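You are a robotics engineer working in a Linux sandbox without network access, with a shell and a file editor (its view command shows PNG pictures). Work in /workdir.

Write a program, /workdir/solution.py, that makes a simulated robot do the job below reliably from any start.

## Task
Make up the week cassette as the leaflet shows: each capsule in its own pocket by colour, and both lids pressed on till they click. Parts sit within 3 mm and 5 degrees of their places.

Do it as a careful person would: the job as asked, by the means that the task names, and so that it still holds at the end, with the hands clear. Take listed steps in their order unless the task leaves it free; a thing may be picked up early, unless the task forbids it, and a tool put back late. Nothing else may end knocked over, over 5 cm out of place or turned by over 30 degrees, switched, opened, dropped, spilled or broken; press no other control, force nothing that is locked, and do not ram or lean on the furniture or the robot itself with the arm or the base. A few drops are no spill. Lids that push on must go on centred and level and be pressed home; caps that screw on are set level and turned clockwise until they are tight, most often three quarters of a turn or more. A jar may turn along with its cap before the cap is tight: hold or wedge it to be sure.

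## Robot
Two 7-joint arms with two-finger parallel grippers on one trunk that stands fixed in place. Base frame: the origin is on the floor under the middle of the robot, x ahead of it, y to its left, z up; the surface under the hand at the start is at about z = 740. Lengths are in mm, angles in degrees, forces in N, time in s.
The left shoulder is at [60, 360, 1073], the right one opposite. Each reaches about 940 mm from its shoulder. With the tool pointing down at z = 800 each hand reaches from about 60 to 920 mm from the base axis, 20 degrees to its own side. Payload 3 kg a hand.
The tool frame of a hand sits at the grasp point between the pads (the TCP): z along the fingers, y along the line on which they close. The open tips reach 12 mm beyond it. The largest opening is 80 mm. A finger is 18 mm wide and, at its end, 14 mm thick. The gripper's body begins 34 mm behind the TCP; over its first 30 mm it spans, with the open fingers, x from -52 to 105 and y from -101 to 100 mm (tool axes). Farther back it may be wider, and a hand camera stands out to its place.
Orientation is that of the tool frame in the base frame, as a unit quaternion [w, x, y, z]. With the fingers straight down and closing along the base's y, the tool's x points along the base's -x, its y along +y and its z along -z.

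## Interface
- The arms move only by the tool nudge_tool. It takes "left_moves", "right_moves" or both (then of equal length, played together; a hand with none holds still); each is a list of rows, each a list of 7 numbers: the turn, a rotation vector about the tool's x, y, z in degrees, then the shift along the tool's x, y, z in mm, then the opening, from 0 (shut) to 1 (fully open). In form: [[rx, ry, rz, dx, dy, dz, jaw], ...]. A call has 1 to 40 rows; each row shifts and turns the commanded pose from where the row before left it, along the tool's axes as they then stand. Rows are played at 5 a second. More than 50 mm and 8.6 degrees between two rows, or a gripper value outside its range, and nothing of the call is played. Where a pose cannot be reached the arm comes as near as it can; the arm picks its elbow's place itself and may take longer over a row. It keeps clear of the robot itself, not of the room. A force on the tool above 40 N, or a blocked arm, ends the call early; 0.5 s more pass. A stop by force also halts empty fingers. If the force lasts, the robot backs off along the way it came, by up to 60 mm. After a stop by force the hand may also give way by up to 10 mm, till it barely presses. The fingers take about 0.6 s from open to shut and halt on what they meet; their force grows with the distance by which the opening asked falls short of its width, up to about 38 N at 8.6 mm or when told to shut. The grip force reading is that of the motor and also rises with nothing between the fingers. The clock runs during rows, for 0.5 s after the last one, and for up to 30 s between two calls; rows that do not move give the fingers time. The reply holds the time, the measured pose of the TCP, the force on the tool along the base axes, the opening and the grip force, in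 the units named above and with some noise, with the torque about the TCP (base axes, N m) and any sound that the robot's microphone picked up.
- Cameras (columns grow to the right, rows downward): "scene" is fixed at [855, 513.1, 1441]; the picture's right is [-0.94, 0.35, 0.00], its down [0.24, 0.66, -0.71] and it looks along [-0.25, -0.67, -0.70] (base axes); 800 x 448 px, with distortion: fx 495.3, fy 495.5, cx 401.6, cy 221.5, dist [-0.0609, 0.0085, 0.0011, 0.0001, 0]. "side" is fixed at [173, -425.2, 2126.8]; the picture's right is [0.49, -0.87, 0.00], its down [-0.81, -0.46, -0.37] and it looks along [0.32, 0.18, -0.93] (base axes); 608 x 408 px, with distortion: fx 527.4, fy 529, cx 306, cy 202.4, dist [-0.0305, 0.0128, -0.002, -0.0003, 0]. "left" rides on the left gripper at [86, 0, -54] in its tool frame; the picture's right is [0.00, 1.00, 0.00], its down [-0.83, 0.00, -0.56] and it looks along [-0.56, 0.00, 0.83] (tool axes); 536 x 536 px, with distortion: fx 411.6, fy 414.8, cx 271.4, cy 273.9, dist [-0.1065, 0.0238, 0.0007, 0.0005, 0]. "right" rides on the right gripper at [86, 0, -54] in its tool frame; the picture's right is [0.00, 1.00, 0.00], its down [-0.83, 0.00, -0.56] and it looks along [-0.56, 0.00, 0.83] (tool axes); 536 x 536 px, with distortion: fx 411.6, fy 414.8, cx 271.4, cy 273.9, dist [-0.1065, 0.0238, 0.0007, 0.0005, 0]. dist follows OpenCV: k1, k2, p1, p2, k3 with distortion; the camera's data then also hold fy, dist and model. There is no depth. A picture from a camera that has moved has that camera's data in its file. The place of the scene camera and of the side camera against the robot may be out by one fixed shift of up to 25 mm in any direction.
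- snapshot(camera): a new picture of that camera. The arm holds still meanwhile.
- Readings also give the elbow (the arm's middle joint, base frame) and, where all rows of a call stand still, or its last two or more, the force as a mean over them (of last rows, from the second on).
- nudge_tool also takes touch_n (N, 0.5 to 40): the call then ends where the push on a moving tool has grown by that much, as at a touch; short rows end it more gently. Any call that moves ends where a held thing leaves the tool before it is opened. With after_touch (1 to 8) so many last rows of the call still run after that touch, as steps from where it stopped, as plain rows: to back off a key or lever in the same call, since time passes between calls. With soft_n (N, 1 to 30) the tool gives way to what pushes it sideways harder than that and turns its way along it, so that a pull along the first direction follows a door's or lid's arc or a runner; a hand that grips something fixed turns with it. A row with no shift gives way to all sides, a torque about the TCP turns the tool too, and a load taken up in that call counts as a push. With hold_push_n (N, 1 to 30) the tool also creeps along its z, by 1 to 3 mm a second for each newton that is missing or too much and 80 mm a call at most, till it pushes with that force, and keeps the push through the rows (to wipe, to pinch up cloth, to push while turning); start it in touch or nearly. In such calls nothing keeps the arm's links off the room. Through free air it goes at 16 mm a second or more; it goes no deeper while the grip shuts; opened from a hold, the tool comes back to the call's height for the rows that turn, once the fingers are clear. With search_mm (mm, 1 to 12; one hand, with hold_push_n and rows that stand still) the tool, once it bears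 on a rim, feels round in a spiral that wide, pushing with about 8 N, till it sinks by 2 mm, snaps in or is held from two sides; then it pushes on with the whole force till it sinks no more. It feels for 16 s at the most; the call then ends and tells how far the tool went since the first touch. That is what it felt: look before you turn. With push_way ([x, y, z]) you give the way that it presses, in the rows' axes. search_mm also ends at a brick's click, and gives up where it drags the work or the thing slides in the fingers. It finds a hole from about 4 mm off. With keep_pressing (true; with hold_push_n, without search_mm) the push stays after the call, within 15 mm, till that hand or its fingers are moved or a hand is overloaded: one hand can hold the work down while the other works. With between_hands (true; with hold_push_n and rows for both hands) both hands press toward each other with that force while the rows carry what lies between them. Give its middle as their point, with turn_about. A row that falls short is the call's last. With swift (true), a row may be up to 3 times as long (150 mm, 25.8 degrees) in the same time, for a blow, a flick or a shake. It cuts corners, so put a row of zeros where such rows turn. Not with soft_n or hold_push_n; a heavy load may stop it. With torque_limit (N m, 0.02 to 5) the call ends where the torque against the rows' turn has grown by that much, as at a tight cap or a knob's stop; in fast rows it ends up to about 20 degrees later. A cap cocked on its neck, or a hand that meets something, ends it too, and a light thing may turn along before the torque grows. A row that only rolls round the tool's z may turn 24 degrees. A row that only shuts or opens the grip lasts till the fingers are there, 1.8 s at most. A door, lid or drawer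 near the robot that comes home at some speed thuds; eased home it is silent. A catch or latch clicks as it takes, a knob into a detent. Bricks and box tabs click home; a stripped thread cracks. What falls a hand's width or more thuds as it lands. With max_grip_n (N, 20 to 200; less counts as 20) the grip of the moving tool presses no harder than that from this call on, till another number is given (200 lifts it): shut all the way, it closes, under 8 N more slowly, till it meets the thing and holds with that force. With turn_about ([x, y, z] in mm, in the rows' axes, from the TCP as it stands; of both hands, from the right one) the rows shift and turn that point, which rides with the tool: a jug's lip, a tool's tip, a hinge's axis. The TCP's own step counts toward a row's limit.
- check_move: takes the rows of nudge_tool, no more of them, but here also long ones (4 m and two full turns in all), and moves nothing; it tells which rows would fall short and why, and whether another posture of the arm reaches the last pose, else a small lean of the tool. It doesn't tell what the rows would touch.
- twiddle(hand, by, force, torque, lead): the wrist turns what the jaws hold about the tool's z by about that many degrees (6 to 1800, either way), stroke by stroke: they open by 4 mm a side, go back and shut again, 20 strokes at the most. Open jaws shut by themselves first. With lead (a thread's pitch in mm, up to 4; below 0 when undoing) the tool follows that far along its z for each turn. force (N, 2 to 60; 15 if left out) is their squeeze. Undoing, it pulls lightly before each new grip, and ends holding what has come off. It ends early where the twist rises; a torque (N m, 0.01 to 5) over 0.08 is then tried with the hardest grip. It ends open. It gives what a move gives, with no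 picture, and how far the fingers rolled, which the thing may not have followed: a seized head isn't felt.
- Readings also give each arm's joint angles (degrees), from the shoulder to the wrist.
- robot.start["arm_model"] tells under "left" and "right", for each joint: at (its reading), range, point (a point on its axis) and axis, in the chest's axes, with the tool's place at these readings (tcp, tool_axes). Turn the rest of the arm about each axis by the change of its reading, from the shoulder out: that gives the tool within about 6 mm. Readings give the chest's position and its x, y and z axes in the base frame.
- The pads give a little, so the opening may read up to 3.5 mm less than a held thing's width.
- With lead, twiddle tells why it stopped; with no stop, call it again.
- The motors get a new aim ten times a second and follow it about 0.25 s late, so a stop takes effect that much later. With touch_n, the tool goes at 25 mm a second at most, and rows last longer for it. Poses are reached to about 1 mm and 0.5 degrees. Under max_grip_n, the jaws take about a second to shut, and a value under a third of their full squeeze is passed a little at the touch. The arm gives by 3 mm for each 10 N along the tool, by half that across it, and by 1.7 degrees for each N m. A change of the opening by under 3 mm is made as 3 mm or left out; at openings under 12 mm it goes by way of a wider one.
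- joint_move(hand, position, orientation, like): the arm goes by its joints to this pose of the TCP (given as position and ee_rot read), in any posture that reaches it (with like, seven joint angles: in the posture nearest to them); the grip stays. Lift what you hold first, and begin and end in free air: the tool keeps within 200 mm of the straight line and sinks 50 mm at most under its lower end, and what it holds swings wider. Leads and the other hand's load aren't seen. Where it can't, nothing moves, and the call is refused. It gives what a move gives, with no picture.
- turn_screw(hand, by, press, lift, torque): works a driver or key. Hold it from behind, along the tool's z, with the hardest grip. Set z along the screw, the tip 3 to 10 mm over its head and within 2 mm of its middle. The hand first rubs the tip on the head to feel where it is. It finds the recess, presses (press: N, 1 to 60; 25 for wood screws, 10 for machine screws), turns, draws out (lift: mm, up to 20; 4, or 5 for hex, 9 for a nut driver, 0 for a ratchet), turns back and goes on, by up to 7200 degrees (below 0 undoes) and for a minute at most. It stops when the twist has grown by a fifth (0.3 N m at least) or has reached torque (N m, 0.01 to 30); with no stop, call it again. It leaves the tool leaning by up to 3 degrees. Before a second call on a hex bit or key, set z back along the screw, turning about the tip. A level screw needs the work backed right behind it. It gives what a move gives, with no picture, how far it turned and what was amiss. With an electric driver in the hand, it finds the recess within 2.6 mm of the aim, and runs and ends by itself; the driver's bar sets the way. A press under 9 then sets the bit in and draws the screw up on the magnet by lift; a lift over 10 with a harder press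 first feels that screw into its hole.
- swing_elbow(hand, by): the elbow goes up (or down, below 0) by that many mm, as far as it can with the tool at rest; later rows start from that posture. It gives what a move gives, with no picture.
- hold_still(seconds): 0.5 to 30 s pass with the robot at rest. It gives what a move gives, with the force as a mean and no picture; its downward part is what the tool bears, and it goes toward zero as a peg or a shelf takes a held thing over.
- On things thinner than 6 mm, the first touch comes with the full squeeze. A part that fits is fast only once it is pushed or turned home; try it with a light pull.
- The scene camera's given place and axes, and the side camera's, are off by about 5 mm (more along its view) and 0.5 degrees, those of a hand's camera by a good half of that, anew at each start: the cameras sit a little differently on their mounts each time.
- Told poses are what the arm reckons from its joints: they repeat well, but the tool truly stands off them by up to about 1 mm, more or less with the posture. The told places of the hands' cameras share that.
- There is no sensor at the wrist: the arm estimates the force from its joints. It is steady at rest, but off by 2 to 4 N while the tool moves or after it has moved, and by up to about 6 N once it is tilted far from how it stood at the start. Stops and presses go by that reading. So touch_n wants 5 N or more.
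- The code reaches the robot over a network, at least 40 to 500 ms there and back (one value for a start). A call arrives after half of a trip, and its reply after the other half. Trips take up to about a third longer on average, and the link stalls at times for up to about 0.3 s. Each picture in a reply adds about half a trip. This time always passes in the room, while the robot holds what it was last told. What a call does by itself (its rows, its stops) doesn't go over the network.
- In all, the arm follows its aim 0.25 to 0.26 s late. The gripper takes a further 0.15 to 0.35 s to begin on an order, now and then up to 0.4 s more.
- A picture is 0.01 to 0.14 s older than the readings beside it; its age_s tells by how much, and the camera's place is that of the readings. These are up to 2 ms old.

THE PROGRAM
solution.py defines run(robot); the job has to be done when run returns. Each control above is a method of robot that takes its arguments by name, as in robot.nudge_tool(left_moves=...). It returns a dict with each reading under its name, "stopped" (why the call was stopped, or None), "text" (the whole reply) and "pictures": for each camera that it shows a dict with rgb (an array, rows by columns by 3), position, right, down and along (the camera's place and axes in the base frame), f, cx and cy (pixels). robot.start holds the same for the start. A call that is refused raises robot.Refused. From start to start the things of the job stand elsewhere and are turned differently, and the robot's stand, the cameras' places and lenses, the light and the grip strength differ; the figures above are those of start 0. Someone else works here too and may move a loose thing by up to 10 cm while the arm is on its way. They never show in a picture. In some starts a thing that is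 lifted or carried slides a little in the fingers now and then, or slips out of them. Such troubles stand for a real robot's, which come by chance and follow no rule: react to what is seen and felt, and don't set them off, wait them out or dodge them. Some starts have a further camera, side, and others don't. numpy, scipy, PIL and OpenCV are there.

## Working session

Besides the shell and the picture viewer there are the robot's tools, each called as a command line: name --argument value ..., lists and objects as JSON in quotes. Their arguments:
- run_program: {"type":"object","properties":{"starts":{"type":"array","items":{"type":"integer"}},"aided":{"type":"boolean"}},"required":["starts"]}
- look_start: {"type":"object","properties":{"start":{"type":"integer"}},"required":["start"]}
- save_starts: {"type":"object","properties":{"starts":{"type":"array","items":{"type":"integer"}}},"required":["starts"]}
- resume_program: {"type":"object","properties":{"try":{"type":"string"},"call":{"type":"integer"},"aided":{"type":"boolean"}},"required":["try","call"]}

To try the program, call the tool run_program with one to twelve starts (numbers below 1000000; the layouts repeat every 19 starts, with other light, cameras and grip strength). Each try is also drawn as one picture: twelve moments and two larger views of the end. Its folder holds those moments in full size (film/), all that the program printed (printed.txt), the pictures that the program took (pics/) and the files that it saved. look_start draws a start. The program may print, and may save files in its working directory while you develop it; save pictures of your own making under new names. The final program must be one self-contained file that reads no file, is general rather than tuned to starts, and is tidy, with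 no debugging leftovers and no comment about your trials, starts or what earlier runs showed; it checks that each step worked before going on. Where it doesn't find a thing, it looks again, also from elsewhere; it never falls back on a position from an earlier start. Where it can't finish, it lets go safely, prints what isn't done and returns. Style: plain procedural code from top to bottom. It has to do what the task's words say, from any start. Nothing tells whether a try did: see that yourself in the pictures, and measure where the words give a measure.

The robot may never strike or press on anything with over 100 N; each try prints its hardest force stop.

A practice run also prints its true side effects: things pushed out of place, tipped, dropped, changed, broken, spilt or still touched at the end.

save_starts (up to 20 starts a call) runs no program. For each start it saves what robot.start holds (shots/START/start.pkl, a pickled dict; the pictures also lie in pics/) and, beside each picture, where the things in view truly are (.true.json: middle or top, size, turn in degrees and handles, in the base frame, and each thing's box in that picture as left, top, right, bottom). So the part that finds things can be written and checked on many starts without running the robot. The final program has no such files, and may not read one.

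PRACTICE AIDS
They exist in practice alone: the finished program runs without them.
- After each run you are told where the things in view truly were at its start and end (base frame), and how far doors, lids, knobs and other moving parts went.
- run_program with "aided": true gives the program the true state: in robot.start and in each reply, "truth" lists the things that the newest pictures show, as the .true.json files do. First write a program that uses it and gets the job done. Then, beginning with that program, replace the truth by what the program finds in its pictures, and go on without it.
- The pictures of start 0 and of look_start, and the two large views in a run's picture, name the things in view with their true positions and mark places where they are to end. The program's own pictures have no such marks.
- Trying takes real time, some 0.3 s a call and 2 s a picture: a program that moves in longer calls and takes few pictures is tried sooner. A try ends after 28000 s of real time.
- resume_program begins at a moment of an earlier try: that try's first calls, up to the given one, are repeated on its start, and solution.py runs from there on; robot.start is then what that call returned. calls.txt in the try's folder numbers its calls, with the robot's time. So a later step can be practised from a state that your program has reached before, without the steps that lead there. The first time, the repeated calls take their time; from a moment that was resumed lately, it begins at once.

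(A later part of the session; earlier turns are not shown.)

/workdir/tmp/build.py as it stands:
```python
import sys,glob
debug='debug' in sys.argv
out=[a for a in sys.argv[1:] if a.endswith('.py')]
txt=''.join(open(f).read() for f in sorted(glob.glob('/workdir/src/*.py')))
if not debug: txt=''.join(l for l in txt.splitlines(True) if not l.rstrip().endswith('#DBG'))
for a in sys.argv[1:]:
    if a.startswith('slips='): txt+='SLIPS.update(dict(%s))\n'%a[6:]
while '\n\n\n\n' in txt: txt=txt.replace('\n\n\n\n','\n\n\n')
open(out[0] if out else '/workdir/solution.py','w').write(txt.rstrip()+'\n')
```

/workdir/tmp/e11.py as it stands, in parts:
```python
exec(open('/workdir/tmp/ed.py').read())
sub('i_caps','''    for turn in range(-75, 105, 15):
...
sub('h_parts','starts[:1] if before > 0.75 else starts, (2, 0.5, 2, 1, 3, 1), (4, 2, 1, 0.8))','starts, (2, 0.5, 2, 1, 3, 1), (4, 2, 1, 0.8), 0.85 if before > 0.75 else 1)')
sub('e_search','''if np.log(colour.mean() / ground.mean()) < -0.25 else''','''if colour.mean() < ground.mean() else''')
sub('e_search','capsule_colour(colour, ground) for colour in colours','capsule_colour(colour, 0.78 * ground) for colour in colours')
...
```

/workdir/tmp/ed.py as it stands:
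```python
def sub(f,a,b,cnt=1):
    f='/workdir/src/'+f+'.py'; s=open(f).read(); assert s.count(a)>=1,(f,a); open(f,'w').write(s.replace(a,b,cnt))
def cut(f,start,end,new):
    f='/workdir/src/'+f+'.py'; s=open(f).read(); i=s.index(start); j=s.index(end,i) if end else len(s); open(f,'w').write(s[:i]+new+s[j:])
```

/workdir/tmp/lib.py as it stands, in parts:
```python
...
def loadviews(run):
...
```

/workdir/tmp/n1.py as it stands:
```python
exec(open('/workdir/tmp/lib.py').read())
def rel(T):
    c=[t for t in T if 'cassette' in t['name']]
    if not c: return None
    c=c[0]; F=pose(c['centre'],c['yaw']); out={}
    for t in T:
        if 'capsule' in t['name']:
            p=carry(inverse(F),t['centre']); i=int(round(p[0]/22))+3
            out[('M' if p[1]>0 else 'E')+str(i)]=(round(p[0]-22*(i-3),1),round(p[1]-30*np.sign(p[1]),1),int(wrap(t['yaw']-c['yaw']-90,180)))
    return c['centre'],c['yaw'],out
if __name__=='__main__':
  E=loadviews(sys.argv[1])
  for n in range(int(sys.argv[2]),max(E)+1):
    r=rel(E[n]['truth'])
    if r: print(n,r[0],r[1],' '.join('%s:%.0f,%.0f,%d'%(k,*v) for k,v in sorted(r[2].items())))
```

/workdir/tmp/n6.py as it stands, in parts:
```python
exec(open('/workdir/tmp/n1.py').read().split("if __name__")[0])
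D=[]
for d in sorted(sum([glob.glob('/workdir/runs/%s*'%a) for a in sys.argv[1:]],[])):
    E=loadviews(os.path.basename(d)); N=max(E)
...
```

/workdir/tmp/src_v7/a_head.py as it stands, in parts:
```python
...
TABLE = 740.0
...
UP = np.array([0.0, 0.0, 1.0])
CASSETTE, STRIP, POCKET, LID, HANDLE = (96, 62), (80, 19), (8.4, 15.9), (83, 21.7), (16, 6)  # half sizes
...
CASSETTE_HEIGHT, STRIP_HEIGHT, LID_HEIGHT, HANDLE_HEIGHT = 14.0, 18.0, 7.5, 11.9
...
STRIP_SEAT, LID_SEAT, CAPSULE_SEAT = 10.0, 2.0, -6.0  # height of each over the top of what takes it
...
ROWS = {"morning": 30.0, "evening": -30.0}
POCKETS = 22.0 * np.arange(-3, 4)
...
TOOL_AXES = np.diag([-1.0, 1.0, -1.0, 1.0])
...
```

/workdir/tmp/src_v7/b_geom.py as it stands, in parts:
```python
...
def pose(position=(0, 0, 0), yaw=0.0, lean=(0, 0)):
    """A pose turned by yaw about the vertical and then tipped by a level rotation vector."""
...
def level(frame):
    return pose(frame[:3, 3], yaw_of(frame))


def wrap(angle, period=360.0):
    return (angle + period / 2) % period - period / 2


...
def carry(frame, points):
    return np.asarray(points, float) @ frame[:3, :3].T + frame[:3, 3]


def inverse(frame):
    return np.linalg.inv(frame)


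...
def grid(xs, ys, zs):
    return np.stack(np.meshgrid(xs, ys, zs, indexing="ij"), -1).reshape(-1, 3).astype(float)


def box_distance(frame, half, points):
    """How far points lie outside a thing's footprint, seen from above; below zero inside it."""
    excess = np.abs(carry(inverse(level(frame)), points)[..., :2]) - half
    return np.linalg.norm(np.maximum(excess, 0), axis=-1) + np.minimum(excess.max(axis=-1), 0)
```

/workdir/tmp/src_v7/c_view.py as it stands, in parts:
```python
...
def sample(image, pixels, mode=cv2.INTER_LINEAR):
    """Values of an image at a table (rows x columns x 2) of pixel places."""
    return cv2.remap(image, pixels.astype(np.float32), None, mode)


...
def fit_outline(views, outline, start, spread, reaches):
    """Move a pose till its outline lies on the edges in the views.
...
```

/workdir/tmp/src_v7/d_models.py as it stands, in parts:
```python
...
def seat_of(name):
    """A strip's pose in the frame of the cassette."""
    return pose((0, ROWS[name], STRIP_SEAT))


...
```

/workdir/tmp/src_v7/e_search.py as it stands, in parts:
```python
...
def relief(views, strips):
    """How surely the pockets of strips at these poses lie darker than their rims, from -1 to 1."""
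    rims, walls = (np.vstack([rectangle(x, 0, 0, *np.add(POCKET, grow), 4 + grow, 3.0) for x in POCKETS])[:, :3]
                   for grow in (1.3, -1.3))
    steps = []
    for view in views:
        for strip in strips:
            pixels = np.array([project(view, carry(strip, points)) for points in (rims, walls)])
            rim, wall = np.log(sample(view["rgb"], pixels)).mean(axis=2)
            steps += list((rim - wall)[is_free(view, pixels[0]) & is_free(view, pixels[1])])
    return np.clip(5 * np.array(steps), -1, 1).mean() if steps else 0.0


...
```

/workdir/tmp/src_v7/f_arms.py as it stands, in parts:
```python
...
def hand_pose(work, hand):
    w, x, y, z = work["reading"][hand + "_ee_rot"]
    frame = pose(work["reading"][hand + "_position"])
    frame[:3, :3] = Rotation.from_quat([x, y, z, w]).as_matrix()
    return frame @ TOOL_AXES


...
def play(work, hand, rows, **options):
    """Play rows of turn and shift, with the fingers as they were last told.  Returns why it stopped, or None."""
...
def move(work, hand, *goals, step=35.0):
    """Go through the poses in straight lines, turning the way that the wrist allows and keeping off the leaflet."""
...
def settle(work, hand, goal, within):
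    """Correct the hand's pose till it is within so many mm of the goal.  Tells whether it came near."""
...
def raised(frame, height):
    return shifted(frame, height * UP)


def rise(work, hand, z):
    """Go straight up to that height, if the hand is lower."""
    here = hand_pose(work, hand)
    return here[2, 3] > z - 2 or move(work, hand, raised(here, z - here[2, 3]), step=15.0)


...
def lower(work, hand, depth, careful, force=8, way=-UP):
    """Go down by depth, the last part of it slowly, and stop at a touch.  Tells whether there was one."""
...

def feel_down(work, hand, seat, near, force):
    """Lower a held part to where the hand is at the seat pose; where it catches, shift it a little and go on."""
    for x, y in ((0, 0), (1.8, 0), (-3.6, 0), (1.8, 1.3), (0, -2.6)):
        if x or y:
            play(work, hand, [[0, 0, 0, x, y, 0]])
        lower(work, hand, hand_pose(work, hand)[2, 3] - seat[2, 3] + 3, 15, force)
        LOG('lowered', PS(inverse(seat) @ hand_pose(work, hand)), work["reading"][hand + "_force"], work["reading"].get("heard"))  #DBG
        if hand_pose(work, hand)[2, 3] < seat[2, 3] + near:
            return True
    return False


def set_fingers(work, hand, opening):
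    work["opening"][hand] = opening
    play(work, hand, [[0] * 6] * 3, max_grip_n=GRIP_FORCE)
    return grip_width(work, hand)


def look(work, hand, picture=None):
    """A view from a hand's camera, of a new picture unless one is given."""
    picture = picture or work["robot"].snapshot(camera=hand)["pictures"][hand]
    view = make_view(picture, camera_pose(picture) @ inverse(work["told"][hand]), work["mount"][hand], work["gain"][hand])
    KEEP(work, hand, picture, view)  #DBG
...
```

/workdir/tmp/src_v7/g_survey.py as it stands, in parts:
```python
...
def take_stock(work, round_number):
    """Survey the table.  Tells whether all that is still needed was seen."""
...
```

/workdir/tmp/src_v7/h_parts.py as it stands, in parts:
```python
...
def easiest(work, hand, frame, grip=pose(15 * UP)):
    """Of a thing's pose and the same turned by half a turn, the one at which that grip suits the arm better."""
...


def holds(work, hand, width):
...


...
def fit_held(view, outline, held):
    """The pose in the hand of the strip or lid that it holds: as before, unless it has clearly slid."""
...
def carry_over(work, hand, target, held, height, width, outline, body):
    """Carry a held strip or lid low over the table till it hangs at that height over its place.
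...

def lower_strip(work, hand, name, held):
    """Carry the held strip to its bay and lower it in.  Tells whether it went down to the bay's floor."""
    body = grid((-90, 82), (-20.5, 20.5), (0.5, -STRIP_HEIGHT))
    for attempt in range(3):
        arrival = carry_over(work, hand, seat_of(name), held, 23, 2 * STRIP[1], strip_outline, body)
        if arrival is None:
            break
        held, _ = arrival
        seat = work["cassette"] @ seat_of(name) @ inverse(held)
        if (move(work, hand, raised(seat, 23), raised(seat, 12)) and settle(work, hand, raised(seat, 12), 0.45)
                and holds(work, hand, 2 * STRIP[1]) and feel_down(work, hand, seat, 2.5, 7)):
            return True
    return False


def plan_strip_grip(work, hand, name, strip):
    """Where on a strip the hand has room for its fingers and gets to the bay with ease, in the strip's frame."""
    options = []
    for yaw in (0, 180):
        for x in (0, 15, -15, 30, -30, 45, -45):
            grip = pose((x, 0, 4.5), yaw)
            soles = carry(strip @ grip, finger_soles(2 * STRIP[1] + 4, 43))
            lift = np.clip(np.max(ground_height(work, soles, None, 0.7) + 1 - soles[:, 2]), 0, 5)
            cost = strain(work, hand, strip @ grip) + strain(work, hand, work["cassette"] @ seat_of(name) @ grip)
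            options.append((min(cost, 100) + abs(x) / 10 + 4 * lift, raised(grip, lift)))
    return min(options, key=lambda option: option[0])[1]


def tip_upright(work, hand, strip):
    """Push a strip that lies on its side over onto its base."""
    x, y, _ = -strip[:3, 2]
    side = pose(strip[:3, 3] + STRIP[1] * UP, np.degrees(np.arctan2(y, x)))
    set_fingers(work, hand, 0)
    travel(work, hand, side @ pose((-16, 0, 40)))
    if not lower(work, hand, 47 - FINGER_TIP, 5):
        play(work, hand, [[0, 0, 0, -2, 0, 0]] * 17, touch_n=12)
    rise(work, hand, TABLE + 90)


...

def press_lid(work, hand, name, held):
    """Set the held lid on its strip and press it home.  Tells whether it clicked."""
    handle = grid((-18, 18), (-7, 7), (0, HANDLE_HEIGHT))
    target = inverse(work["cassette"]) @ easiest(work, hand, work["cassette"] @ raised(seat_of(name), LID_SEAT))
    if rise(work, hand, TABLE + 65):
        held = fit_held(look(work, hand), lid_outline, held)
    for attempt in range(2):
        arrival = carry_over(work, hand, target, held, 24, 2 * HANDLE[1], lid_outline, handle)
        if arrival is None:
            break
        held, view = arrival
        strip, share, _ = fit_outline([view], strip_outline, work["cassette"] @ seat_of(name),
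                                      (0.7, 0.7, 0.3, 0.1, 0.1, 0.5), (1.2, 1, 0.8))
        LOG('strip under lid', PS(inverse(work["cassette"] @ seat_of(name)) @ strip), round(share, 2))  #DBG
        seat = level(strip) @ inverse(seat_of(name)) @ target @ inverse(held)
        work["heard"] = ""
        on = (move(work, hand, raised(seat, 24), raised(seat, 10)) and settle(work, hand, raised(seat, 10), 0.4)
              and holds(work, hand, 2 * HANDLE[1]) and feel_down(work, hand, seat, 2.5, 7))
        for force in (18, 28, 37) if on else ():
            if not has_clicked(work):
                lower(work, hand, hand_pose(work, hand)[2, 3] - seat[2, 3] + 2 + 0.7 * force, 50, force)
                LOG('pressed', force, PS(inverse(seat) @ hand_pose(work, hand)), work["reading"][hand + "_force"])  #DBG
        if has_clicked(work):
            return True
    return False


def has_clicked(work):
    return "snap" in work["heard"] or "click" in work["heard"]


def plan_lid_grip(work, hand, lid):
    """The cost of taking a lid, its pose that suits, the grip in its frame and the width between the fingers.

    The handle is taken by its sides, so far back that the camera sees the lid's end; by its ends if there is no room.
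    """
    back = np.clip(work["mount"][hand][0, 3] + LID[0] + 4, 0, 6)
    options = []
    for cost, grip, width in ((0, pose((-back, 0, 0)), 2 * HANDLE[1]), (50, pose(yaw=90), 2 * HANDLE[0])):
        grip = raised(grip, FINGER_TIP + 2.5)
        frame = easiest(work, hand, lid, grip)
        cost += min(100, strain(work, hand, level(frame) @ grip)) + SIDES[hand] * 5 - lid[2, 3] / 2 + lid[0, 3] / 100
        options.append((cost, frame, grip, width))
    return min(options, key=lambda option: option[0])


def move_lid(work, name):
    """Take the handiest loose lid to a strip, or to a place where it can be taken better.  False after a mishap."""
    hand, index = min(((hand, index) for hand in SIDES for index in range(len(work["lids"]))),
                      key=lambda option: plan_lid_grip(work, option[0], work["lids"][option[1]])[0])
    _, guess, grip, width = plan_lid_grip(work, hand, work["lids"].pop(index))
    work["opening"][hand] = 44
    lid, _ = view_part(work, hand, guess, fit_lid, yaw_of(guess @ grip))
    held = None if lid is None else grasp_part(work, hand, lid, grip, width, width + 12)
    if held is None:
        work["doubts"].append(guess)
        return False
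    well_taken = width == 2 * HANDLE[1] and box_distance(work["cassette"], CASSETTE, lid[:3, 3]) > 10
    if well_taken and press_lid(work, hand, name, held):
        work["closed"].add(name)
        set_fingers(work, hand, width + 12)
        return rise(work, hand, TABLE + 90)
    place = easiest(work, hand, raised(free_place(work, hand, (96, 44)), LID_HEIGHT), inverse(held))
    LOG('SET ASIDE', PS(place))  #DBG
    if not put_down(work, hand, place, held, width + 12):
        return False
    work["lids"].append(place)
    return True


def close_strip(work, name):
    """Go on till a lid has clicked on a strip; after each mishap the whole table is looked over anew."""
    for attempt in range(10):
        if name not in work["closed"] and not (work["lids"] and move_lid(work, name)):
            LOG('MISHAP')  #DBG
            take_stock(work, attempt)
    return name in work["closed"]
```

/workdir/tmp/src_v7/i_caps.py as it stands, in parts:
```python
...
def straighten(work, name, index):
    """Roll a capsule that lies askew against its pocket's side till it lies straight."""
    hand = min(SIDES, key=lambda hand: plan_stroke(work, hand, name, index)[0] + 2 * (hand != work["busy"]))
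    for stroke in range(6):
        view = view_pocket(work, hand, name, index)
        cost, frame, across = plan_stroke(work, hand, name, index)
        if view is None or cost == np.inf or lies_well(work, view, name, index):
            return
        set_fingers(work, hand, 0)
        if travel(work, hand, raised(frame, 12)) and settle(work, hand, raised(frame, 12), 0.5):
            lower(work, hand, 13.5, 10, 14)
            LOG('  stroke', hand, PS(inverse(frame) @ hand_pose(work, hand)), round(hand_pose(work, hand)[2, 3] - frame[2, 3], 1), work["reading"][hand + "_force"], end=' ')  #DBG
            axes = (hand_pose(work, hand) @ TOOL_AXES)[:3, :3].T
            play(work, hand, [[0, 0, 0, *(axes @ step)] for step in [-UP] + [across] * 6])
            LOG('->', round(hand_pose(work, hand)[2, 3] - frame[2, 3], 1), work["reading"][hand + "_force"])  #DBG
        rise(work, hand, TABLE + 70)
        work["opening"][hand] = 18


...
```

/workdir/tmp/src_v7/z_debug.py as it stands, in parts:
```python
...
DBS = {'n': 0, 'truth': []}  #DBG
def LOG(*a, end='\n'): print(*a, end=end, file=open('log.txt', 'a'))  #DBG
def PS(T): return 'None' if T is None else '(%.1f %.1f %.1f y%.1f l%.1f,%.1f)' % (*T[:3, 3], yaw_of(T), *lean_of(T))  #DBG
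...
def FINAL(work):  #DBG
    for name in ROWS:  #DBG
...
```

```bash
cd /workdir; grep "^@" runs/029_start50/log.txt | cut -c1-170
```

```text
@0 0 0.4 got [0.5 0.6 0.2] f [0 0 1] c 618,-259 sm 607,-230 dang [] max 1
@      up f [0 0 0] c 618,-259 sm 607,-230 dang [] max 1
@2 0 0.4 got [1.4 0.2 0.1] f [-2  0 -1] c 618,-258 sm 608,-229 dang [] max 1
@      up f [-1 -1 -2] c 618,-258 sm 608,-229 dang [] max 1
@-2 0 0.4 got [-1.2  0.2  0. ] f [0 1 0] c 618,-258 sm 607,-230 dang [] max 1
@      up f [-1  0  0] c 618,-258 sm 607,-230 dang [] max 1
@0 1.7 0.4 got [0.3 1.6 4.8] f [-1  0  1] c 618,-258 sm 607,-230 dang [] max 1
@      up f [-1 -1 -2] c 618,-258 sm 607,-230 dang [] max 1
@0 -1.7 0.4 got [ 0.  -1.6 -0.1] f [-1  0  1] c 618,-258 sm 607,-231 dang [] max 1
@      up f [-1  0 -1] c 618,-258 sm 607,-231 dang [] max 1
@2 1 0.4 got [1.7 1.5 0.2] f [0 0 0] c 618,-258 sm 608,-229 dang [] max 1
@      up f [ 0 -1 -2] c 618,-258 sm 608,-229 dang [] max 1
@-2 -1 0.4 got [-1.7 -0.6  0.1] f [0 0 0] c 618,-258 sm 607,-231 dang [] max 1
@      up f [ 0 -1  0] c 618,-258 sm 607,-231 dang [] max 1
@-2 1 0.4 got [-2.4  0.9  0.1] f [ 0 -1  2] c 617,-258 sm 605,-230 dang [] max 2
@      up f [-2 -1 -1] c 617,-258 sm 605,-230 dang [] max 2
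@2 -1 0.4 got [ 2.  -0.7  0.2] f [-2 -2  1] c 617,-258 sm 606,-230 dang [] max 2
@      up f [-2 -1  0] c 617,-258 sm 607,-230 dang [] max 2
@2 0 1.3 got [ 2.2 -0.1  2. ] f [ 0 -2 -1] c 617,-258 sm 606,-230 dang [] max 2
@      up f [-1 -2 -2] c 617,-258 sm 606,-230 dang [] max 2
@-2 0 1.3 got [-1.4 -0.9 -0.2] f [ 0 -1  1] c 617,-258 sm 606,-231 dang [] max 2
@      up f [-1 -1  1] c 617,-258 sm 605,-230 dang [] max 2
@0 1.7 1.3 got [ 0.8  1.6 -0.2] f [-2 -1  5] c 617,-258 sm 606,-230 dang [] max 2
@      up f [ 0 -1 -2] c 617,-258 sm 605,-230 dang [] max 2
@0 -1.7 1.3 got [-0.1 -1.7  0. ] f [-2 -1  1] c 617,-258 sm 606,-231 dang [] max 2
@      up f [-1  0 -1] c 617,-258 sm 606,-231 dang [] max 2
@2 1 1.3 got [ 1.9  0.8 -0.2] f [ 0 -1  1] c 617,-258 sm 608,-230 dang [2] max 1
@      up f [ 0 -1  0] c 617,-258 sm 608,-230 dang [] max 1
@-2 -1 1.3 got [-2.  -0.6 -0.2] f [ 1 -1  0] c 617,-258 sm 606,-231 dang [] max 1
@      up f [ 1  0 -1] c 617,-258 sm 606,-231 dang [] max 2
@-2 1 1.3 got [-1.   0.9 -0.1] f [ 1 -1  1] c 617,-258 sm 605,-230 dang [] max 2
@      up f [1 0 0] c 617,-258 sm 605,-230 dang [] max 2
@2 -1 1.3 got [ 1.9 -1.1 -0.4] f [0 0 1] c 617,-258 sm 607,-230 dang [] max 2
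@      up f [ 0 -1 -1] c 617,-258 sm 607,-230 dang [] max 2
```

```bash
cd /workdir; cat > tmp/n8.py <<'EOF'
import glob,re,numpy as np
for d in sorted(glob.glob('/workdir/runs/01[5689]*')+glob.glob('/workdir/runs/02[034]*')):
    try: log=open(d+'/log.txt').read()
    except: continue
    k=log.find('=== lids')
    for m in re.finditer(r'#(\d+) held \((\S+) (\S+) (\S+) y\S+ l\S+,(\S+)\) (\S+) \((\S+) (\S+) (\S+) y\S+ l\S+,(\S+)\) (\S+)',log):
        n,x,y,z,t,b,X,Y,Z,T,s=map(float,m.groups())
        if s>b+.1 and (abs(X-x)>2 or abs(Z-z)>2.2 or abs(T-t)>2.5): print(d[-11:],'lid' if 0<k<m.start() else 'strip',int(n),'d %.1f %.1f %.1f tip %.1f'%(X-x,Y-y,Z-z,T-t),b,s)
EOF
python3 tmp/n8.py
```

```text
016_start11 lid 117 d 0.3 -1.1 0.0 tip -3.3 0.51 0.77
016_start13 lid 106 d 2.8 -1.1 -1.0 tip -0.3 0.61 0.78
016_start13 lid 108 d -2.3 0.3 3.9 tip 0.0 0.25 0.88
018_start15 lid 96 d 0.4 -0.3 -4.1 tip 1.0 0.64 0.96
018_start15 lid 102 d -0.1 -0.2 -3.0 tip 1.1 0.6 0.94
018_start15 lid 104 d -2.3 -0.2 -1.3 tip -1.2 0.7 0.98
018_start17 strip 32 d 4.0 -0.1 0.5 tip -2.9 0.66 0.99
/020_start1 lid 229 d -4.9 -0.5 0.7 tip 14.2 0.73 0.95
/020_start8 lid 157 d -3.0 0.1 -3.5 tip -7.5 0.64 0.93
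/020_start9 strip 26 d -2.9 0.1 1.7 tip 0.8 0.86 0.99
/020_start9 strip 27 d -2.9 0.0 1.7 tip 0.8 0.84 1.0
/020_start9 lid 158 d 6.0 -0.3 -2.0 tip -10.1 0.74 0.96
/020_start9 lid 171 d -3.6 0.7 -3.9 tip -3.2 0.57 0.96
023_start40 lid 98 d -1.8 0.0 2.4 tip -1.6 0.85 0.98
023_start41 lid 110 d -1.3 0.1 -4.2 tip 0.8 0.55 0.9
023_start42 lid 94 d -0.4 0.1 -5.8 tip -1.2 0.6 0.97
023_start44 lid 129 d -1.1 -0.0 2.9 tip 1.5 0.39 0.99
023_start45 strip 19 d 6.5 -0.1 -4.7 tip -0.2 0.69 0.94
023_start45 strip 23 d -4.8 0.1 0.5 tip 2.4 0.72 0.99
024_start50 strip 16 d -0.3 -0.1 -3.5 tip -0.5 0.53 0.94
024_start50 lid 94 d 3.4 -0.2 -0.6 tip 0.7 0.75 0.97
024_start50 lid 100 d 0.3 0.1 -5.7 tip -0.7 0.64 0.94
024_start50 lid 116 d -3.4 0.1 0.9 tip -1.3 0.85 0.97
024_start54 lid 92 d 0.0 0.9 -6.4 tip 2.9 0.69 0.95
```

```bash
cd /workdir; cat > tmp/n9.py <<'EOF'
exec(open('/workdir/tmp/n1.py').read().split("if __name__")[0])
import re
ns=0
for d in sorted(sum([glob.glob('/workdir/runs/%s*'%a) for a in sys.argv[1:]],[])):
    log=open(d+'/log.txt').read(); E=loadviews(os.path.basename(d)); end=log.index('=== lids'); ns+=log.count('stroke')
    pos={int(m.group(1)):m.start() for m in re.finditer(r'#(\d+) ',log)}; last={}
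    for n in sorted(E):
        if pos[n]>end: break
        r=rel(E[n]['truth'])
        if not r: continue
        cur=re.findall(r'=== pocket (\w)\w+ (\d)',log[:pos[n]]); cur=cur[-1][0].upper()+cur[-1][1] if cur else ''
        for k,v in r[2].items():
            if abs(v[1])>6 or not k[1:].isdigit() or int(k[1:])>6: continue
            if k in last and k!=cur and abs(v[2]-last[k][1])>=2:
                print(os.path.basename(d),last[k][0],n,'at',cur,k,last[k][1],'>',v[2],'stroke' if 'stroke' in log[pos[last[k][0]]:pos[n]] else '')
            last[k]=(n,v[2])
print('strokes',ns)
EOF
python3 tmp/n9.py 023 024
```

```text
strokes 31
```

```bash
cd /workdir; python3 - <<'EOF'
exec(open('/workdir/tmp/ed.py').read())
cut('f_arms','def feel_down','def set_fingers','''def creep(work, hand, shift, step=0.5, **options):
    """Shift the hand slowly along the base axes from where it was last told to be.  Returns why it stopped, or None."""
    count = int(np.linalg.norm(shift) / step) + 1
    row = [0, 0, 0, *((hand_pose(work, hand) @ TOOL_AXES)[:3, :3].T @ shift / count)]
    return play(work, hand, [row] * count, **options)


def touch_down(work, hand, seat):
    """Lower a held part toward where the hand is at the seat pose.  Returns how far above that it stops."""
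    lower(work, hand, hand_pose(work, hand)[2, 3] - seat[2, 3] + 3, 15, 7)
    LOG('lowered', PS(inverse(seat) @ hand_pose(work, hand)), work["reading"][hand + "_force"], JOLT(work))  #DBG
    return hand_pose(work, hand)[2, 3] - seat[2, 3]


''')
cut('h_parts','def lower_strip','def plan_strip_grip','''def lower_strip(work, hand, name, held):
    """Carry the held strip to its bay and lower it in.  Tells whether it went down to the bay's floor."""
    body = grid((-90, 82), (-20.5, 20.5), (0.5, -STRIP_HEIGHT))
    for attempt in range(3):
        arrival = carry_over(work, hand, seat_of(name), held, 23, 2 * STRIP[1], strip_outline, body)
        if arrival is None:
            break
        held, _ = arrival
        seat = work["cassette"] @ seat_of(name) @ inverse(held)
        if (move(work, hand, raised(seat, 23), raised(seat, 12)) and settle(work, hand, raised(seat, 12), 0.45)
                and holds(work, hand, 2 * STRIP[1])):
            for x, y in ((1.8, 0), (-3.6, 0), (1.8, 1.3), (0, -2.6), (0, 1.3)):
                if touch_down(work, hand, seat) < 2.5:
                    return True
                creep(work, hand, seat[:3, :3] @ (x, y, 0), 2.0)
    return False


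''')
cut('h_parts','def press_lid','def plan_lid_grip','''def has_clicked(work):
    return "snap" in work["heard"] or "click" in work["heard"]


def ease_on(work, hand, seat):
    """Set the held lid lightly on its strip.  Tells whether it is down at both ends.

    An end that rests on the rim lifts the lid by only two millimetres, and pressing it then would jolt the
    capsules askew.  So the lid is tried at steps along the strip; once it is on, it takes the strip with it.
    """
    for y in (0, 1.5, -1.5):
        heights = []
        for x in (1.9, 0.5, -0.9, 0):
            above = seat @ pose((x, y, 8))
            if hand_pose(work, hand)[2, 3] < above[2, 3] - 1:
                creep(work, hand, (above[2, 3] - hand_pose(work, hand)[2, 3]) * UP)
            if not (move(work, hand, above) and settle(work, hand, above, 0.45) and holds(work, hand, 2 * HANDLE[1])):
                return False
            heights.append(touch_down(work, hand, seat))
            if has_clicked(work):
                return True
        if heights[-1] < min(3, min(heights) + 0.8):
            return True
    return False


def press_home(work, hand):
    """Press the lid little by little till it clicks, and ease off again."""
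    top, depth = hand_pose(work, hand)[2, 3], 0
    while not has_clicked(work) and depth < 30:
        if creep(work, hand, -1.9 * UP):
            return
        depth += 1.9
    LOG('pressed', round(depth, 1), round(top - hand_pose(work, hand)[2, 3], 1), work["reading"][hand + "_force"], JOLT(work))  #DBG
    creep(work, hand, (depth - top + hand_pose(work, hand)[2, 3]) * UP)
    LOG('eased', round(top - hand_pose(work, hand)[2, 3], 1), work["reading"][hand + "_force"], JOLT(work))  #DBG


def press_lid(work, hand, name, held):
    """Carry the held lid to its strip, set it on and press it home.  Tells whether it clicked."""
    handle = grid((-18, 18), (-7, 7), (0, HANDLE_HEIGHT))
    target = inverse(work["cassette"]) @ easiest(work, hand, work["cassette"] @ raised(seat_of(name), LID_SEAT))
    work["heard"] = ""
    if rise(work, hand, TABLE + 65):
        held = fit_held(look(work, hand), lid_outline, held)
    arrival = carry_over(work, hand, target, held, 24, 2 * HANDLE[1], lid_outline, handle)
    if arrival is None:
        return False
    held, view = arrival
    strip, share, _ = fit_outline([view], strip_outline, work["cassette"] @ seat_of(name),
                                  (0.7, 0.7, 0.3, 0.1, 0.1, 0.5), (1.2, 1, 0.8))
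    LOG('strip under lid', PS(inverse(work["cassette"] @ seat_of(name)) @ strip), round(share, 2), JOLT(work))  #DBG
    seat = level(strip) @ inverse(seat_of(name)) @ target @ inverse(held)
    work["heard"] = ""
    if move(work, hand, raised(seat, 24), raised(seat, 12)) and ease_on(work, hand, seat):
        press_home(work, hand)
    if not has_clicked(work):
        creep(work, hand, 8 * UP)
    return has_clicked(work)


def is_off_cassette(work, lid):
    return box_distance(work["cassette"], CASSETTE, carry(lid, grid(np.linspace(-LID[0], LID[0], 5), 0, 0))).min() > LID[1]


''')
sub('h_parts','''    work["heard"] = ""
    if rise(work, hand, TABLE + 65):''','''    if rise(work, hand, TABLE + 65):''')
sub('h_parts','''    well_taken = width == 2 * HANDLE[1] and box_distance(work["cassette"], CASSETTE, lid[:3, 3]) > 10
    if well_taken and press_lid(work, hand, name, held):''','''    if width == 2 * HANDLE[1] and is_off_cassette(work, lid) and press_lid(work, hand, name, held):''')
sub('h_parts','''        set_fingers(work, hand, width + 12)
        return rise''','''        set_fingers(work, hand, width + 12)
        LOG('opened', JOLT(work))  #DBG
        return rise''')
cut('h_parts','def close_strip',None,'''def close_strip(work, name):
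    """Go on till a lid has clicked on a strip; after each mishap the table and the open pockets are looked over anew."""
    open_rows = [row for row in ROWS if row not in work["closed"]]
    for attempt in range(10):
        if attempt and sum(is_off_cassette(work, lid) for lid in work["lids"]) == len(open_rows):
            for row in open_rows:
                for index in range(len(POCKETS)):
                    straighten(work, row, index)
        if not (work["lids"] and move_lid(work, name)):
            LOG('MISHAP')  #DBG
            take_stock(work, attempt)
        if name in work["closed"]:
            return True
    return False
''')
sub('h_parts','''        play(work, hand, [[0, 0, 0, -2, 0, 0]] * 17, touch_n=12)''','''        creep(work, hand, 34 * side[:3, 0], 2.0, touch_n=12)''')
sub('i_caps','''            axes = (hand_pose(work, hand) @ TOOL_AXES)[:3, :3].T
            play(work, hand, [[0, 0, 0, *(axes @ step)] for step in [-UP] + [across] * 6])''','''            axes = (hand_pose(work, hand) @ TOOL_AXES)[:3, :3].T
            play(work, hand, [[0, 0, 0, *(axes @ step)] for step in [-UP] + [across] * 6])''')
sub('e_search','np.log(sample(view["rgb"], pixels)).mean(axis=2)','np.log(sample(view["rgb"], pixels) + 1).mean(axis=2)')
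open('/workdir/src/z_debug.py','a').write('''def JOLT(work):  #DBG
    T = work['reading'].get('truth') or []; c = [t for t in T if 'cassette' in t['name']]  #DBG
    if not c: return ''  #DBG
    F = pose(c[0]['centre'], c[0]['yaw']); out = {}  #DBG
    for t in T:  #DBG
        p = carry(inverse(F), t['centre'])  #DBG
        if 'capsule' in t['name'] and abs(p[1]) < 40: out[('M' if p[1] > 0 else 'E') + str(int(round(p[0] / 22)) + 3)] = int(wrap(t['yaw'] - c[0]['yaw'] - 90, 180))  #DBG
    old = DBS.get('caps', {}); DBS['caps'] = out  #DBG
    return ' '.join('JOLT %s:%d>%d' % (k, old[k], v) for k, v in out.items() if k in old and abs(v - old[k]) > 1)  #DBG
''')
EOF
grep -n "feel_down" src/*.py; python3 tmp/build.py debug; cat tmp/drv_lid.py
```

```text
def drive(work, hand):
    global sheet_gap
    real = sheet_gap
    sheet_gap = lambda work, frame: real(work, frame) - 8
    work["busy"] = hand
    take_stock(work, 0)
    for name in ROWS: LOG('closed', close_strip(work, name))
    FINAL(work)
```

```bash
cd /workdir; cat > tmp/drv_lid.py <<'EOF'
def drive(work, hand):
    LOG('=== lids')
    for name in ROWS: LOG('closed', close_strip(work, name))
    FINAL(work)
EOF
cat > tmp/lidres.sh <<'EOF'
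n=$(python3 -c "
import re,sys
s=open('/workdir/runs/$1/log.txt').read(); print(re.findall(r'#(\d+) ',s[:s.index('=== lids')])[-1])")
python3 /workdir/tmp/dev.py $1 $n /workdir/tmp/drv_lid.py
EOF
bash tmp/lidres.sh 024_start50
```

```text
resume 024_start50 call 409 hand right
```

resume_program --try "024_start50" --call 409 --aided true

```text
start 50: the program ran to its end; ended at 980 s after 217 calls; force stops 0; side effects: none; picture: runs/030_start50/film.png
truly, at the start (base frame, mm): week cassette middle [621.0, -258.0, 747.0], turned 14.0 degrees; morning strip middle [568.0, -591.0, 753.0], turned -85.0 degrees; moringa capsule middle [589.0, 35.0, 749.0], turned -91.0 degrees; beetroot capsule middle [695.0, 50.0, 749.0], turned 7.0 degrees; moringa capsule middle [430.0, -50.0, 745.0], turned 39.0 degrees; beetroot capsule middle [701.0, -29.0, 749.0], turned 100.0 degrees; moringa capsule middle [481.0, -76.0, 745.0], turned -134.0 degrees; calcium capsule middle [766.0, 65.0, 749.0], turned 129.0 degrees; calcium capsule middle [766.0, -27.0, 749.0], turned 167.0 degrees; evening strip middle [636.0, -584.0, 753.0], turned -85.0 degrees; black seed capsule middle [668.0, 140.0, 749.0], turned -55.0 degrees; calcium capsule middle [725.0, 141.0, 749.0], turned -105.0 degrees; black seed capsule middle [617.0, 48.0, 749.0], turned 92.0 degrees; beetroot capsule middle [695.0, 100.0, 749.0], turned -7.0 degrees; black seed capsule middle [641.0, 12.0, 749.0], turned -167.0 degrees; moringa capsule middle [552.0, 95.0, 749.0], turned -38.0 degrees
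truly, at the end (base frame, mm): week cassette middle [615.0, -258.0, 747.0], turned 13.0 degrees; morning strip middle [604.0, -229.0, 755.0], turned 13.0 degrees; moringa capsule middle [664.0, -277.0, 758.0], turned -79.0 degrees; beetroot capsule middle [607.0, -227.0, 758.0], turned 103.0 degrees; moringa capsule middle [586.0, -234.0, 758.0], turned 105.0 degrees; beetroot capsule middle [566.0, -238.0, 758.0], turned 103.0 degrees; moringa capsule middle [543.0, -244.0, 758.0], turned -77.0 degrees; calcium capsule middle [672.0, -213.0, 758.0], turned 102.0 degrees; calcium capsule middle [650.0, -218.0, 758.0], turned -74.0 degrees; evening strip middle [618.0, -288.0, 755.0], turned 13.0 degrees; black seed capsule middle [685.0, -271.0, 758.0], turned -77.0 degrees; calcium capsule middle [579.0, -299.0, 758.0], turned -76.0 degrees; black seed capsule middle [642.0, -283.0, 758.0], turned 103.0 degrees; beetroot capsule middle [621.0, -289.0, 758.0], turned 103.0 degrees; black seed capsule middle [599.0, -291.0, 758.0], turned -77.0 degrees; moringa capsule middle [630.0, -224.0, 758.0], turned -77.0 degrees
```

```bash
cd /workdir; grep -v "^stopped.*touch\|^settle\| part " runs/030_start50/log.txt | cut -c1-170;  python3 tmp/ev.py runs/030_start50
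```

```text
=== lids
grasp (0.4 -0.1 -0.2 y0.2 l0.1,0.1)
   #3 held (1.7 0.0 -14.7 y0.0 l0.0,-0.1) 0.82 (2.8 -0.2 -14.4 y-0.3 l-0.1,0.1) 0.96
   #4 held (2.8 -0.2 -14.4 y-0.3 l-0.1,0.1) 0.84 (2.8 -0.2 -14.7 y0.1 l-0.1,-1.0) 0.82
   #5 held (2.8 -0.2 -14.4 y-0.3 l-0.1,0.1) 1.0 (4.7 -0.0 -15.3 y-0.2 l-0.1,0.5) 0.96
cassette (618.0 -258.4 754.7 y12.9 l-0.3,-0.3) 0.95 0.61 pol 0.84 first 1.8 T[618 -259 747 y13 t0]
strip under lid (-0.5 -0.2 0.1 y-0.2 l-0.0,-0.0) 0.86 
lowered (2.2 0.1 0.6 y0.1 l0.0,-0.1) [0.2, -1.7, -0.4] 
lowered (0.8 -0.3 0.6 y0.1 l0.0,-0.1) [-0.3, -1.4, -1.2] 
lowered (-1.4 0.6 0.4 y0.1 l0.1,0.3) [-0.7, 1.1, -0.3] JOLT M6:0>-2
lowered (0.7 -0.1 -1.6 y0.1 l-0.2,0.0) [-2.1, -0.7, 3.0] 
heard snap
pressed 7.6 1.1 [-8.6, -2.7, 20.1] 
eased 1.0 [-2.1, -0.7, 3.8] 
opened 
closed True
grasp (0.7 0.1 0.1 y-0.0 l0.2,-0.1)
   #8 held (1.3 0.0 -15.0 y0.0 l0.0,0.1) 0.85 (2.4 -0.3 -14.8 y-0.1 l-0.1,0.3) 0.97
   #9 held (2.4 -0.3 -14.8 y-0.1 l-0.1,0.3) 0.53 (1.4 -0.9 -17.8 y-0.8 l-0.3,-1.9) 0.92
   #10 held (1.4 -0.9 -17.8 y-0.8 l-0.3,-1.9) 0.81 (1.6 -0.5 -19.4 y-0.3 l-0.1,1.2) 0.86
cassette (617.5 -258.4 754.7 y12.9 l-0.1,-0.1) 0.85 0.59 pol 0.72 first 1.56 T[617 -258 747 y13 t0]
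strip under lid (-0.0 0.0 -0.0 y0.1 l-0.0,-0.0) 0.77 
lowered (2.8 -0.1 5.7 y-0.1 l0.2,-0.2) [0.8, -0.7, 1.2] 
lowered (0.6 -0.1 3.4 y-0.0 l-0.2,0.0) [-1.6, -1.3, 1.9] 
lowered (-1.1 0.1 3.1 y-0.0 l0.2,0.0) [-1.4, -1.0, 0.2] 
lowered (0.3 -0.5 3.4 y-0.0 l-0.1,0.2) [-1.9, 0.3, -0.7] 
lowered (2.4 1.5 7.6 y-0.1 l-0.1,-0.3) [-0.5, -1.1, -2.0] 
lowered (0.5 1.3 3.5 y0.1 l0.1,0.2) [0.1, -1.0, 0.1] 
lowered (-0.8 1.1 3.0 y-0.3 l0.2,0.2) [-0.3, -2.4, -1.3] 
lowered (0.3 1.0 3.4 y-0.3 l0.2,0.2) [0.4, -1.9, -0.4] 
lowered (1.8 -1.4 8.2 y0.2 l-0.0,0.0) [-0.8, -2.0, -0.5] 
lowered (0.1 -2.2 7.1 y0.1 l0.2,-0.2) [-0.8, -0.8, -0.8] 
lowered (-0.2 -0.9 3.4 y-0.0 l-0.1,-0.3) [-0.2, 0.3, 0.1] JOLT E1:2>0 JOLT E4:1>-1
lowered (0.5 -1.3 3.4 y0.1 l-0.1,-0.3) [-0.5, -0.6, 0.9] 
SET ASIDE (630.0 -50.0 751.5 y0.0 l0.0,0.0)
   #11 cassette (617.3 -258.7 755.0 y13.7 l-0.0,0.2) 0.86 0.57 pol 0.84 first 1.7 T[617 -257 747 y14 t0]
  skew 0.0 (-0.2 0.0 -6.0 y0.0 l-0.0,0.0) R[]
   #12 cassette (617.3 -258.6 755.2 y13.7 l0.0,0.1) 0.89 0.64 pol 0.89 first 1.78 T[617 -257 747 y14 t0]
  skew -0.5 (-0.8 -0.1 -6.0 y0.0 l-0.0,0.0) R[1.0 -0.7 z758 yaw 0]
   #13 cassette (617.3 -258.7 754.9 y13.6 l0.0,0.1) 0.78 0.75 pol 0.92 first 1.69 T[617 -257 747 y14 t0]
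  skew 0.0 (0.5 -0.2 -6.0 y-0.0 l-0.0,-0.0) R[2.0 -0.5 z758 yaw -1]
   #14 cassette (617.5 -258.6 754.9 y13.6 l0.1,0.0) 0.79 0.77 pol 0.88 first 1.68 T[617 -257 747 y14 t0]
  skew 0.0 (-0.7 0.2 -6.0 y0.0 l-0.0,-0.0) R[-0.1 0.6 z758 yaw 0]
   #15 cassette (617.0 -258.1 754.7 y13.6 l0.0,0.3) 0.9 0.72 pol 0.93 first 1.83 T[617 -257 747 y14 t0]
  skew -0.5 (-0.6 0.1 -6.0 y-0.0 l-0.0,-0.0) R[0.2 0.5 z758 yaw -1]
   #16 cassette (617.1 -257.3 754.3 y13.7 l0.0,0.3) 0.85 0.62 pol 0.93 first 1.78 T[617 -257 747 y14 t0]
  skew -1.0 (-0.6 0.1 -6.0 y-0.0 l0.0,-0.0) R[0.3 0.9 z758 yaw -1]
   #17 cassette (616.9 -257.4 754.5 y13.6 l-0.0,0.2) 0.85 0.55 pol 0.92 first 1.77 T[617 -257 747 y14 t0]
  skew 1.0 (-0.8 -0.6 -6.0 y0.0 l-0.0,-0.0) R[0.0 0.1 z758 yaw 1]
grasp (-0.2 0.4 0.1 y-0.2 l-0.1,-0.2)
   #20 held (2.2 0.0 -15.0 y0.0 l0.0,0.2) 0.82 (1.4 -0.2 -14.6 y0.1 l0.0,-0.0) 0.92
   #21 held (2.2 0.0 -15.0 y0.0 l0.0,0.2) 0.74 (4.0 0.2 -16.1 y0.3 l0.1,0.8) 0.91
   #22 held (4.0 0.2 -16.1 y0.3 l0.1,0.8) 0.88 (3.3 0.1 -15.4 y-0.0 l-0.2,0.9) 0.93
cassette (617.5 -257.5 755.2 y13.4 l-0.1,-0.0) 0.92 0.59 pol 0.72 first 1.64 T[617 -257 747 y14 t0]
strip under lid (0.1 -0.2 -0.1 y0.2 l-0.0,0.0) 0.97 
lowered (2.2 0.1 -1.1 y0.0 l-0.3,0.2) [0.4, -0.3, 4.0] JOLT E1:0>-6
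lowered (1.3 -0.1 -1.4 y-0.0 l0.1,0.1) [-1.6, -2.0, 3.9] 
lowered (-0.1 -0.5 0.6 y-0.0 l0.4,-0.0) [0.3, -1.7, -2.0] JOLT E5:0>-3 JOLT M2:0>2 JOLT E1:-5>1
lowered (0.4 0.2 -1.5 y0.0 l-0.4,0.2) [0.5, -2.5, 3.5] 
heard snap
pressed 9.5 1.4 [-5.2, -2.5, 21.0] 
eased 1.2 [1.6, -1.2, 3.5] 
opened 
closed True
   #23 final lid morning (0.0 -1.7 3.9 y-0.7 l-2.5,-0.4) 0.79
   #24 final lid evening (-0.8 -2.2 4.8 y-0.5 l-0.2,-0.5) 0.74
030_start50 13 capsules, worst 2.2 mm 3 deg  ; mishaps 0 strokes 0 snaps 2 real slips 0 fake 0
```

```bash
cd /workdir; grep -n "touch\|settle\| part \|lowered\|grasp" runs/030_start50/log.txt | sed -n '1,18p;50,75p' | cut -c1-150
```

```text
2:   #1 part (706.6 -581.3 749.2 y95.7 l1.3,0.1) 1.08 T[620 -288 755 y13 t0]
3:   #2 part (705.7 -582.5 751.7 y95.1 l0.1,-0.1) 1.0 T[620 -288 755 y13 t0]
4:grasp (0.4 -0.1 -0.2 y0.2 l0.1,0.1)
10:settle 0.93 0.68
11:stopped right in row 8 (right hand): touch (610.2 -229.4 781.8 y13.1 l0.1,-0.2)
12:lowered (2.2 0.1 0.6 y0.1 l0.0,-0.1) [0.2, -1.7, -0.4] 
13:stopped right in row 9 (right hand): touch (608.9 -230.1 781.8 y13.1 l0.1,-0.2)
14:lowered (0.8 -0.3 0.6 y0.1 l0.0,-0.1) [-0.3, -1.4, -1.2] 
15:settle 0.36 0.17
16:stopped right in row 9 (right hand): touch (606.6 -229.7 781.6 y13.1 l0.1,0.2)
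17:lowered (-1.4 0.6 0.4 y0.1 l0.1,0.3) [-0.7, 1.1, -0.3] JOLT M6:0>-2
18:settle 0.87 0.23
19:lowered (0.7 -0.1 -1.6 y0.1 l-0.2,0.0) [-2.1, -0.7, 3.0] 
25:   #6 part (776.3 -575.0 749.4 y95.7 l1.2,-0.2) 1.08 T[620 -288 755 y13 t0]
26:   #7 part (775.5 -576.1 751.7 y95.1 l0.1,0.2) 1.02 T[620 -288 755 y13 t0]
27:grasp (0.7 0.1 0.1 y-0.0 l0.2,-0.1)
33:settle 0.83 0.16
34:stopped right in row 6 (right hand): touch (626.2 -286.5 790.1 y13.7 l0.0,1.7)
81:   #18 part (631.1 -50.1 752.4 y-0.3 l0.6,-0.1) 1.06 T[606 -228 755 y14 t0]
82:   #19 part (632.4 -49.8 751.7 y-0.2 l0.6,0.1) 1.07 T[606 -228 755 y14 t0]
83:grasp (-0.2 0.4 0.1 y-0.2 l-0.1,-0.2)
89:settle 0.31 0.29
90:lowered (2.2 0.1 -1.1 y0.0 l-0.3,0.2) [0.4, -0.3, 4.0] JOLT E1:0>-6
91:settle 0.22 0.29
92:lowered (1.3 -0.1 -1.4 y-0.0 l0.1,0.1) [-1.6, -2.0, 3.9] 
93:stopped right in row 9 (right hand): touch (620.5 -288.5 783.8 y13.3 l0.5,-0.7)
94:lowered (-0.1 -0.5 0.6 y-0.0 l0.4,-0.0) [0.3, -1.7, -2.0] JOLT E5:0>-3 JOLT M2:0>2 JOLT E1:-5>1
95:settle 0.95 0.44
96:lowered (0.4 0.2 -1.5 y0.0 l-0.4,0.2) [0.5, -2.5, 3.5] 
```

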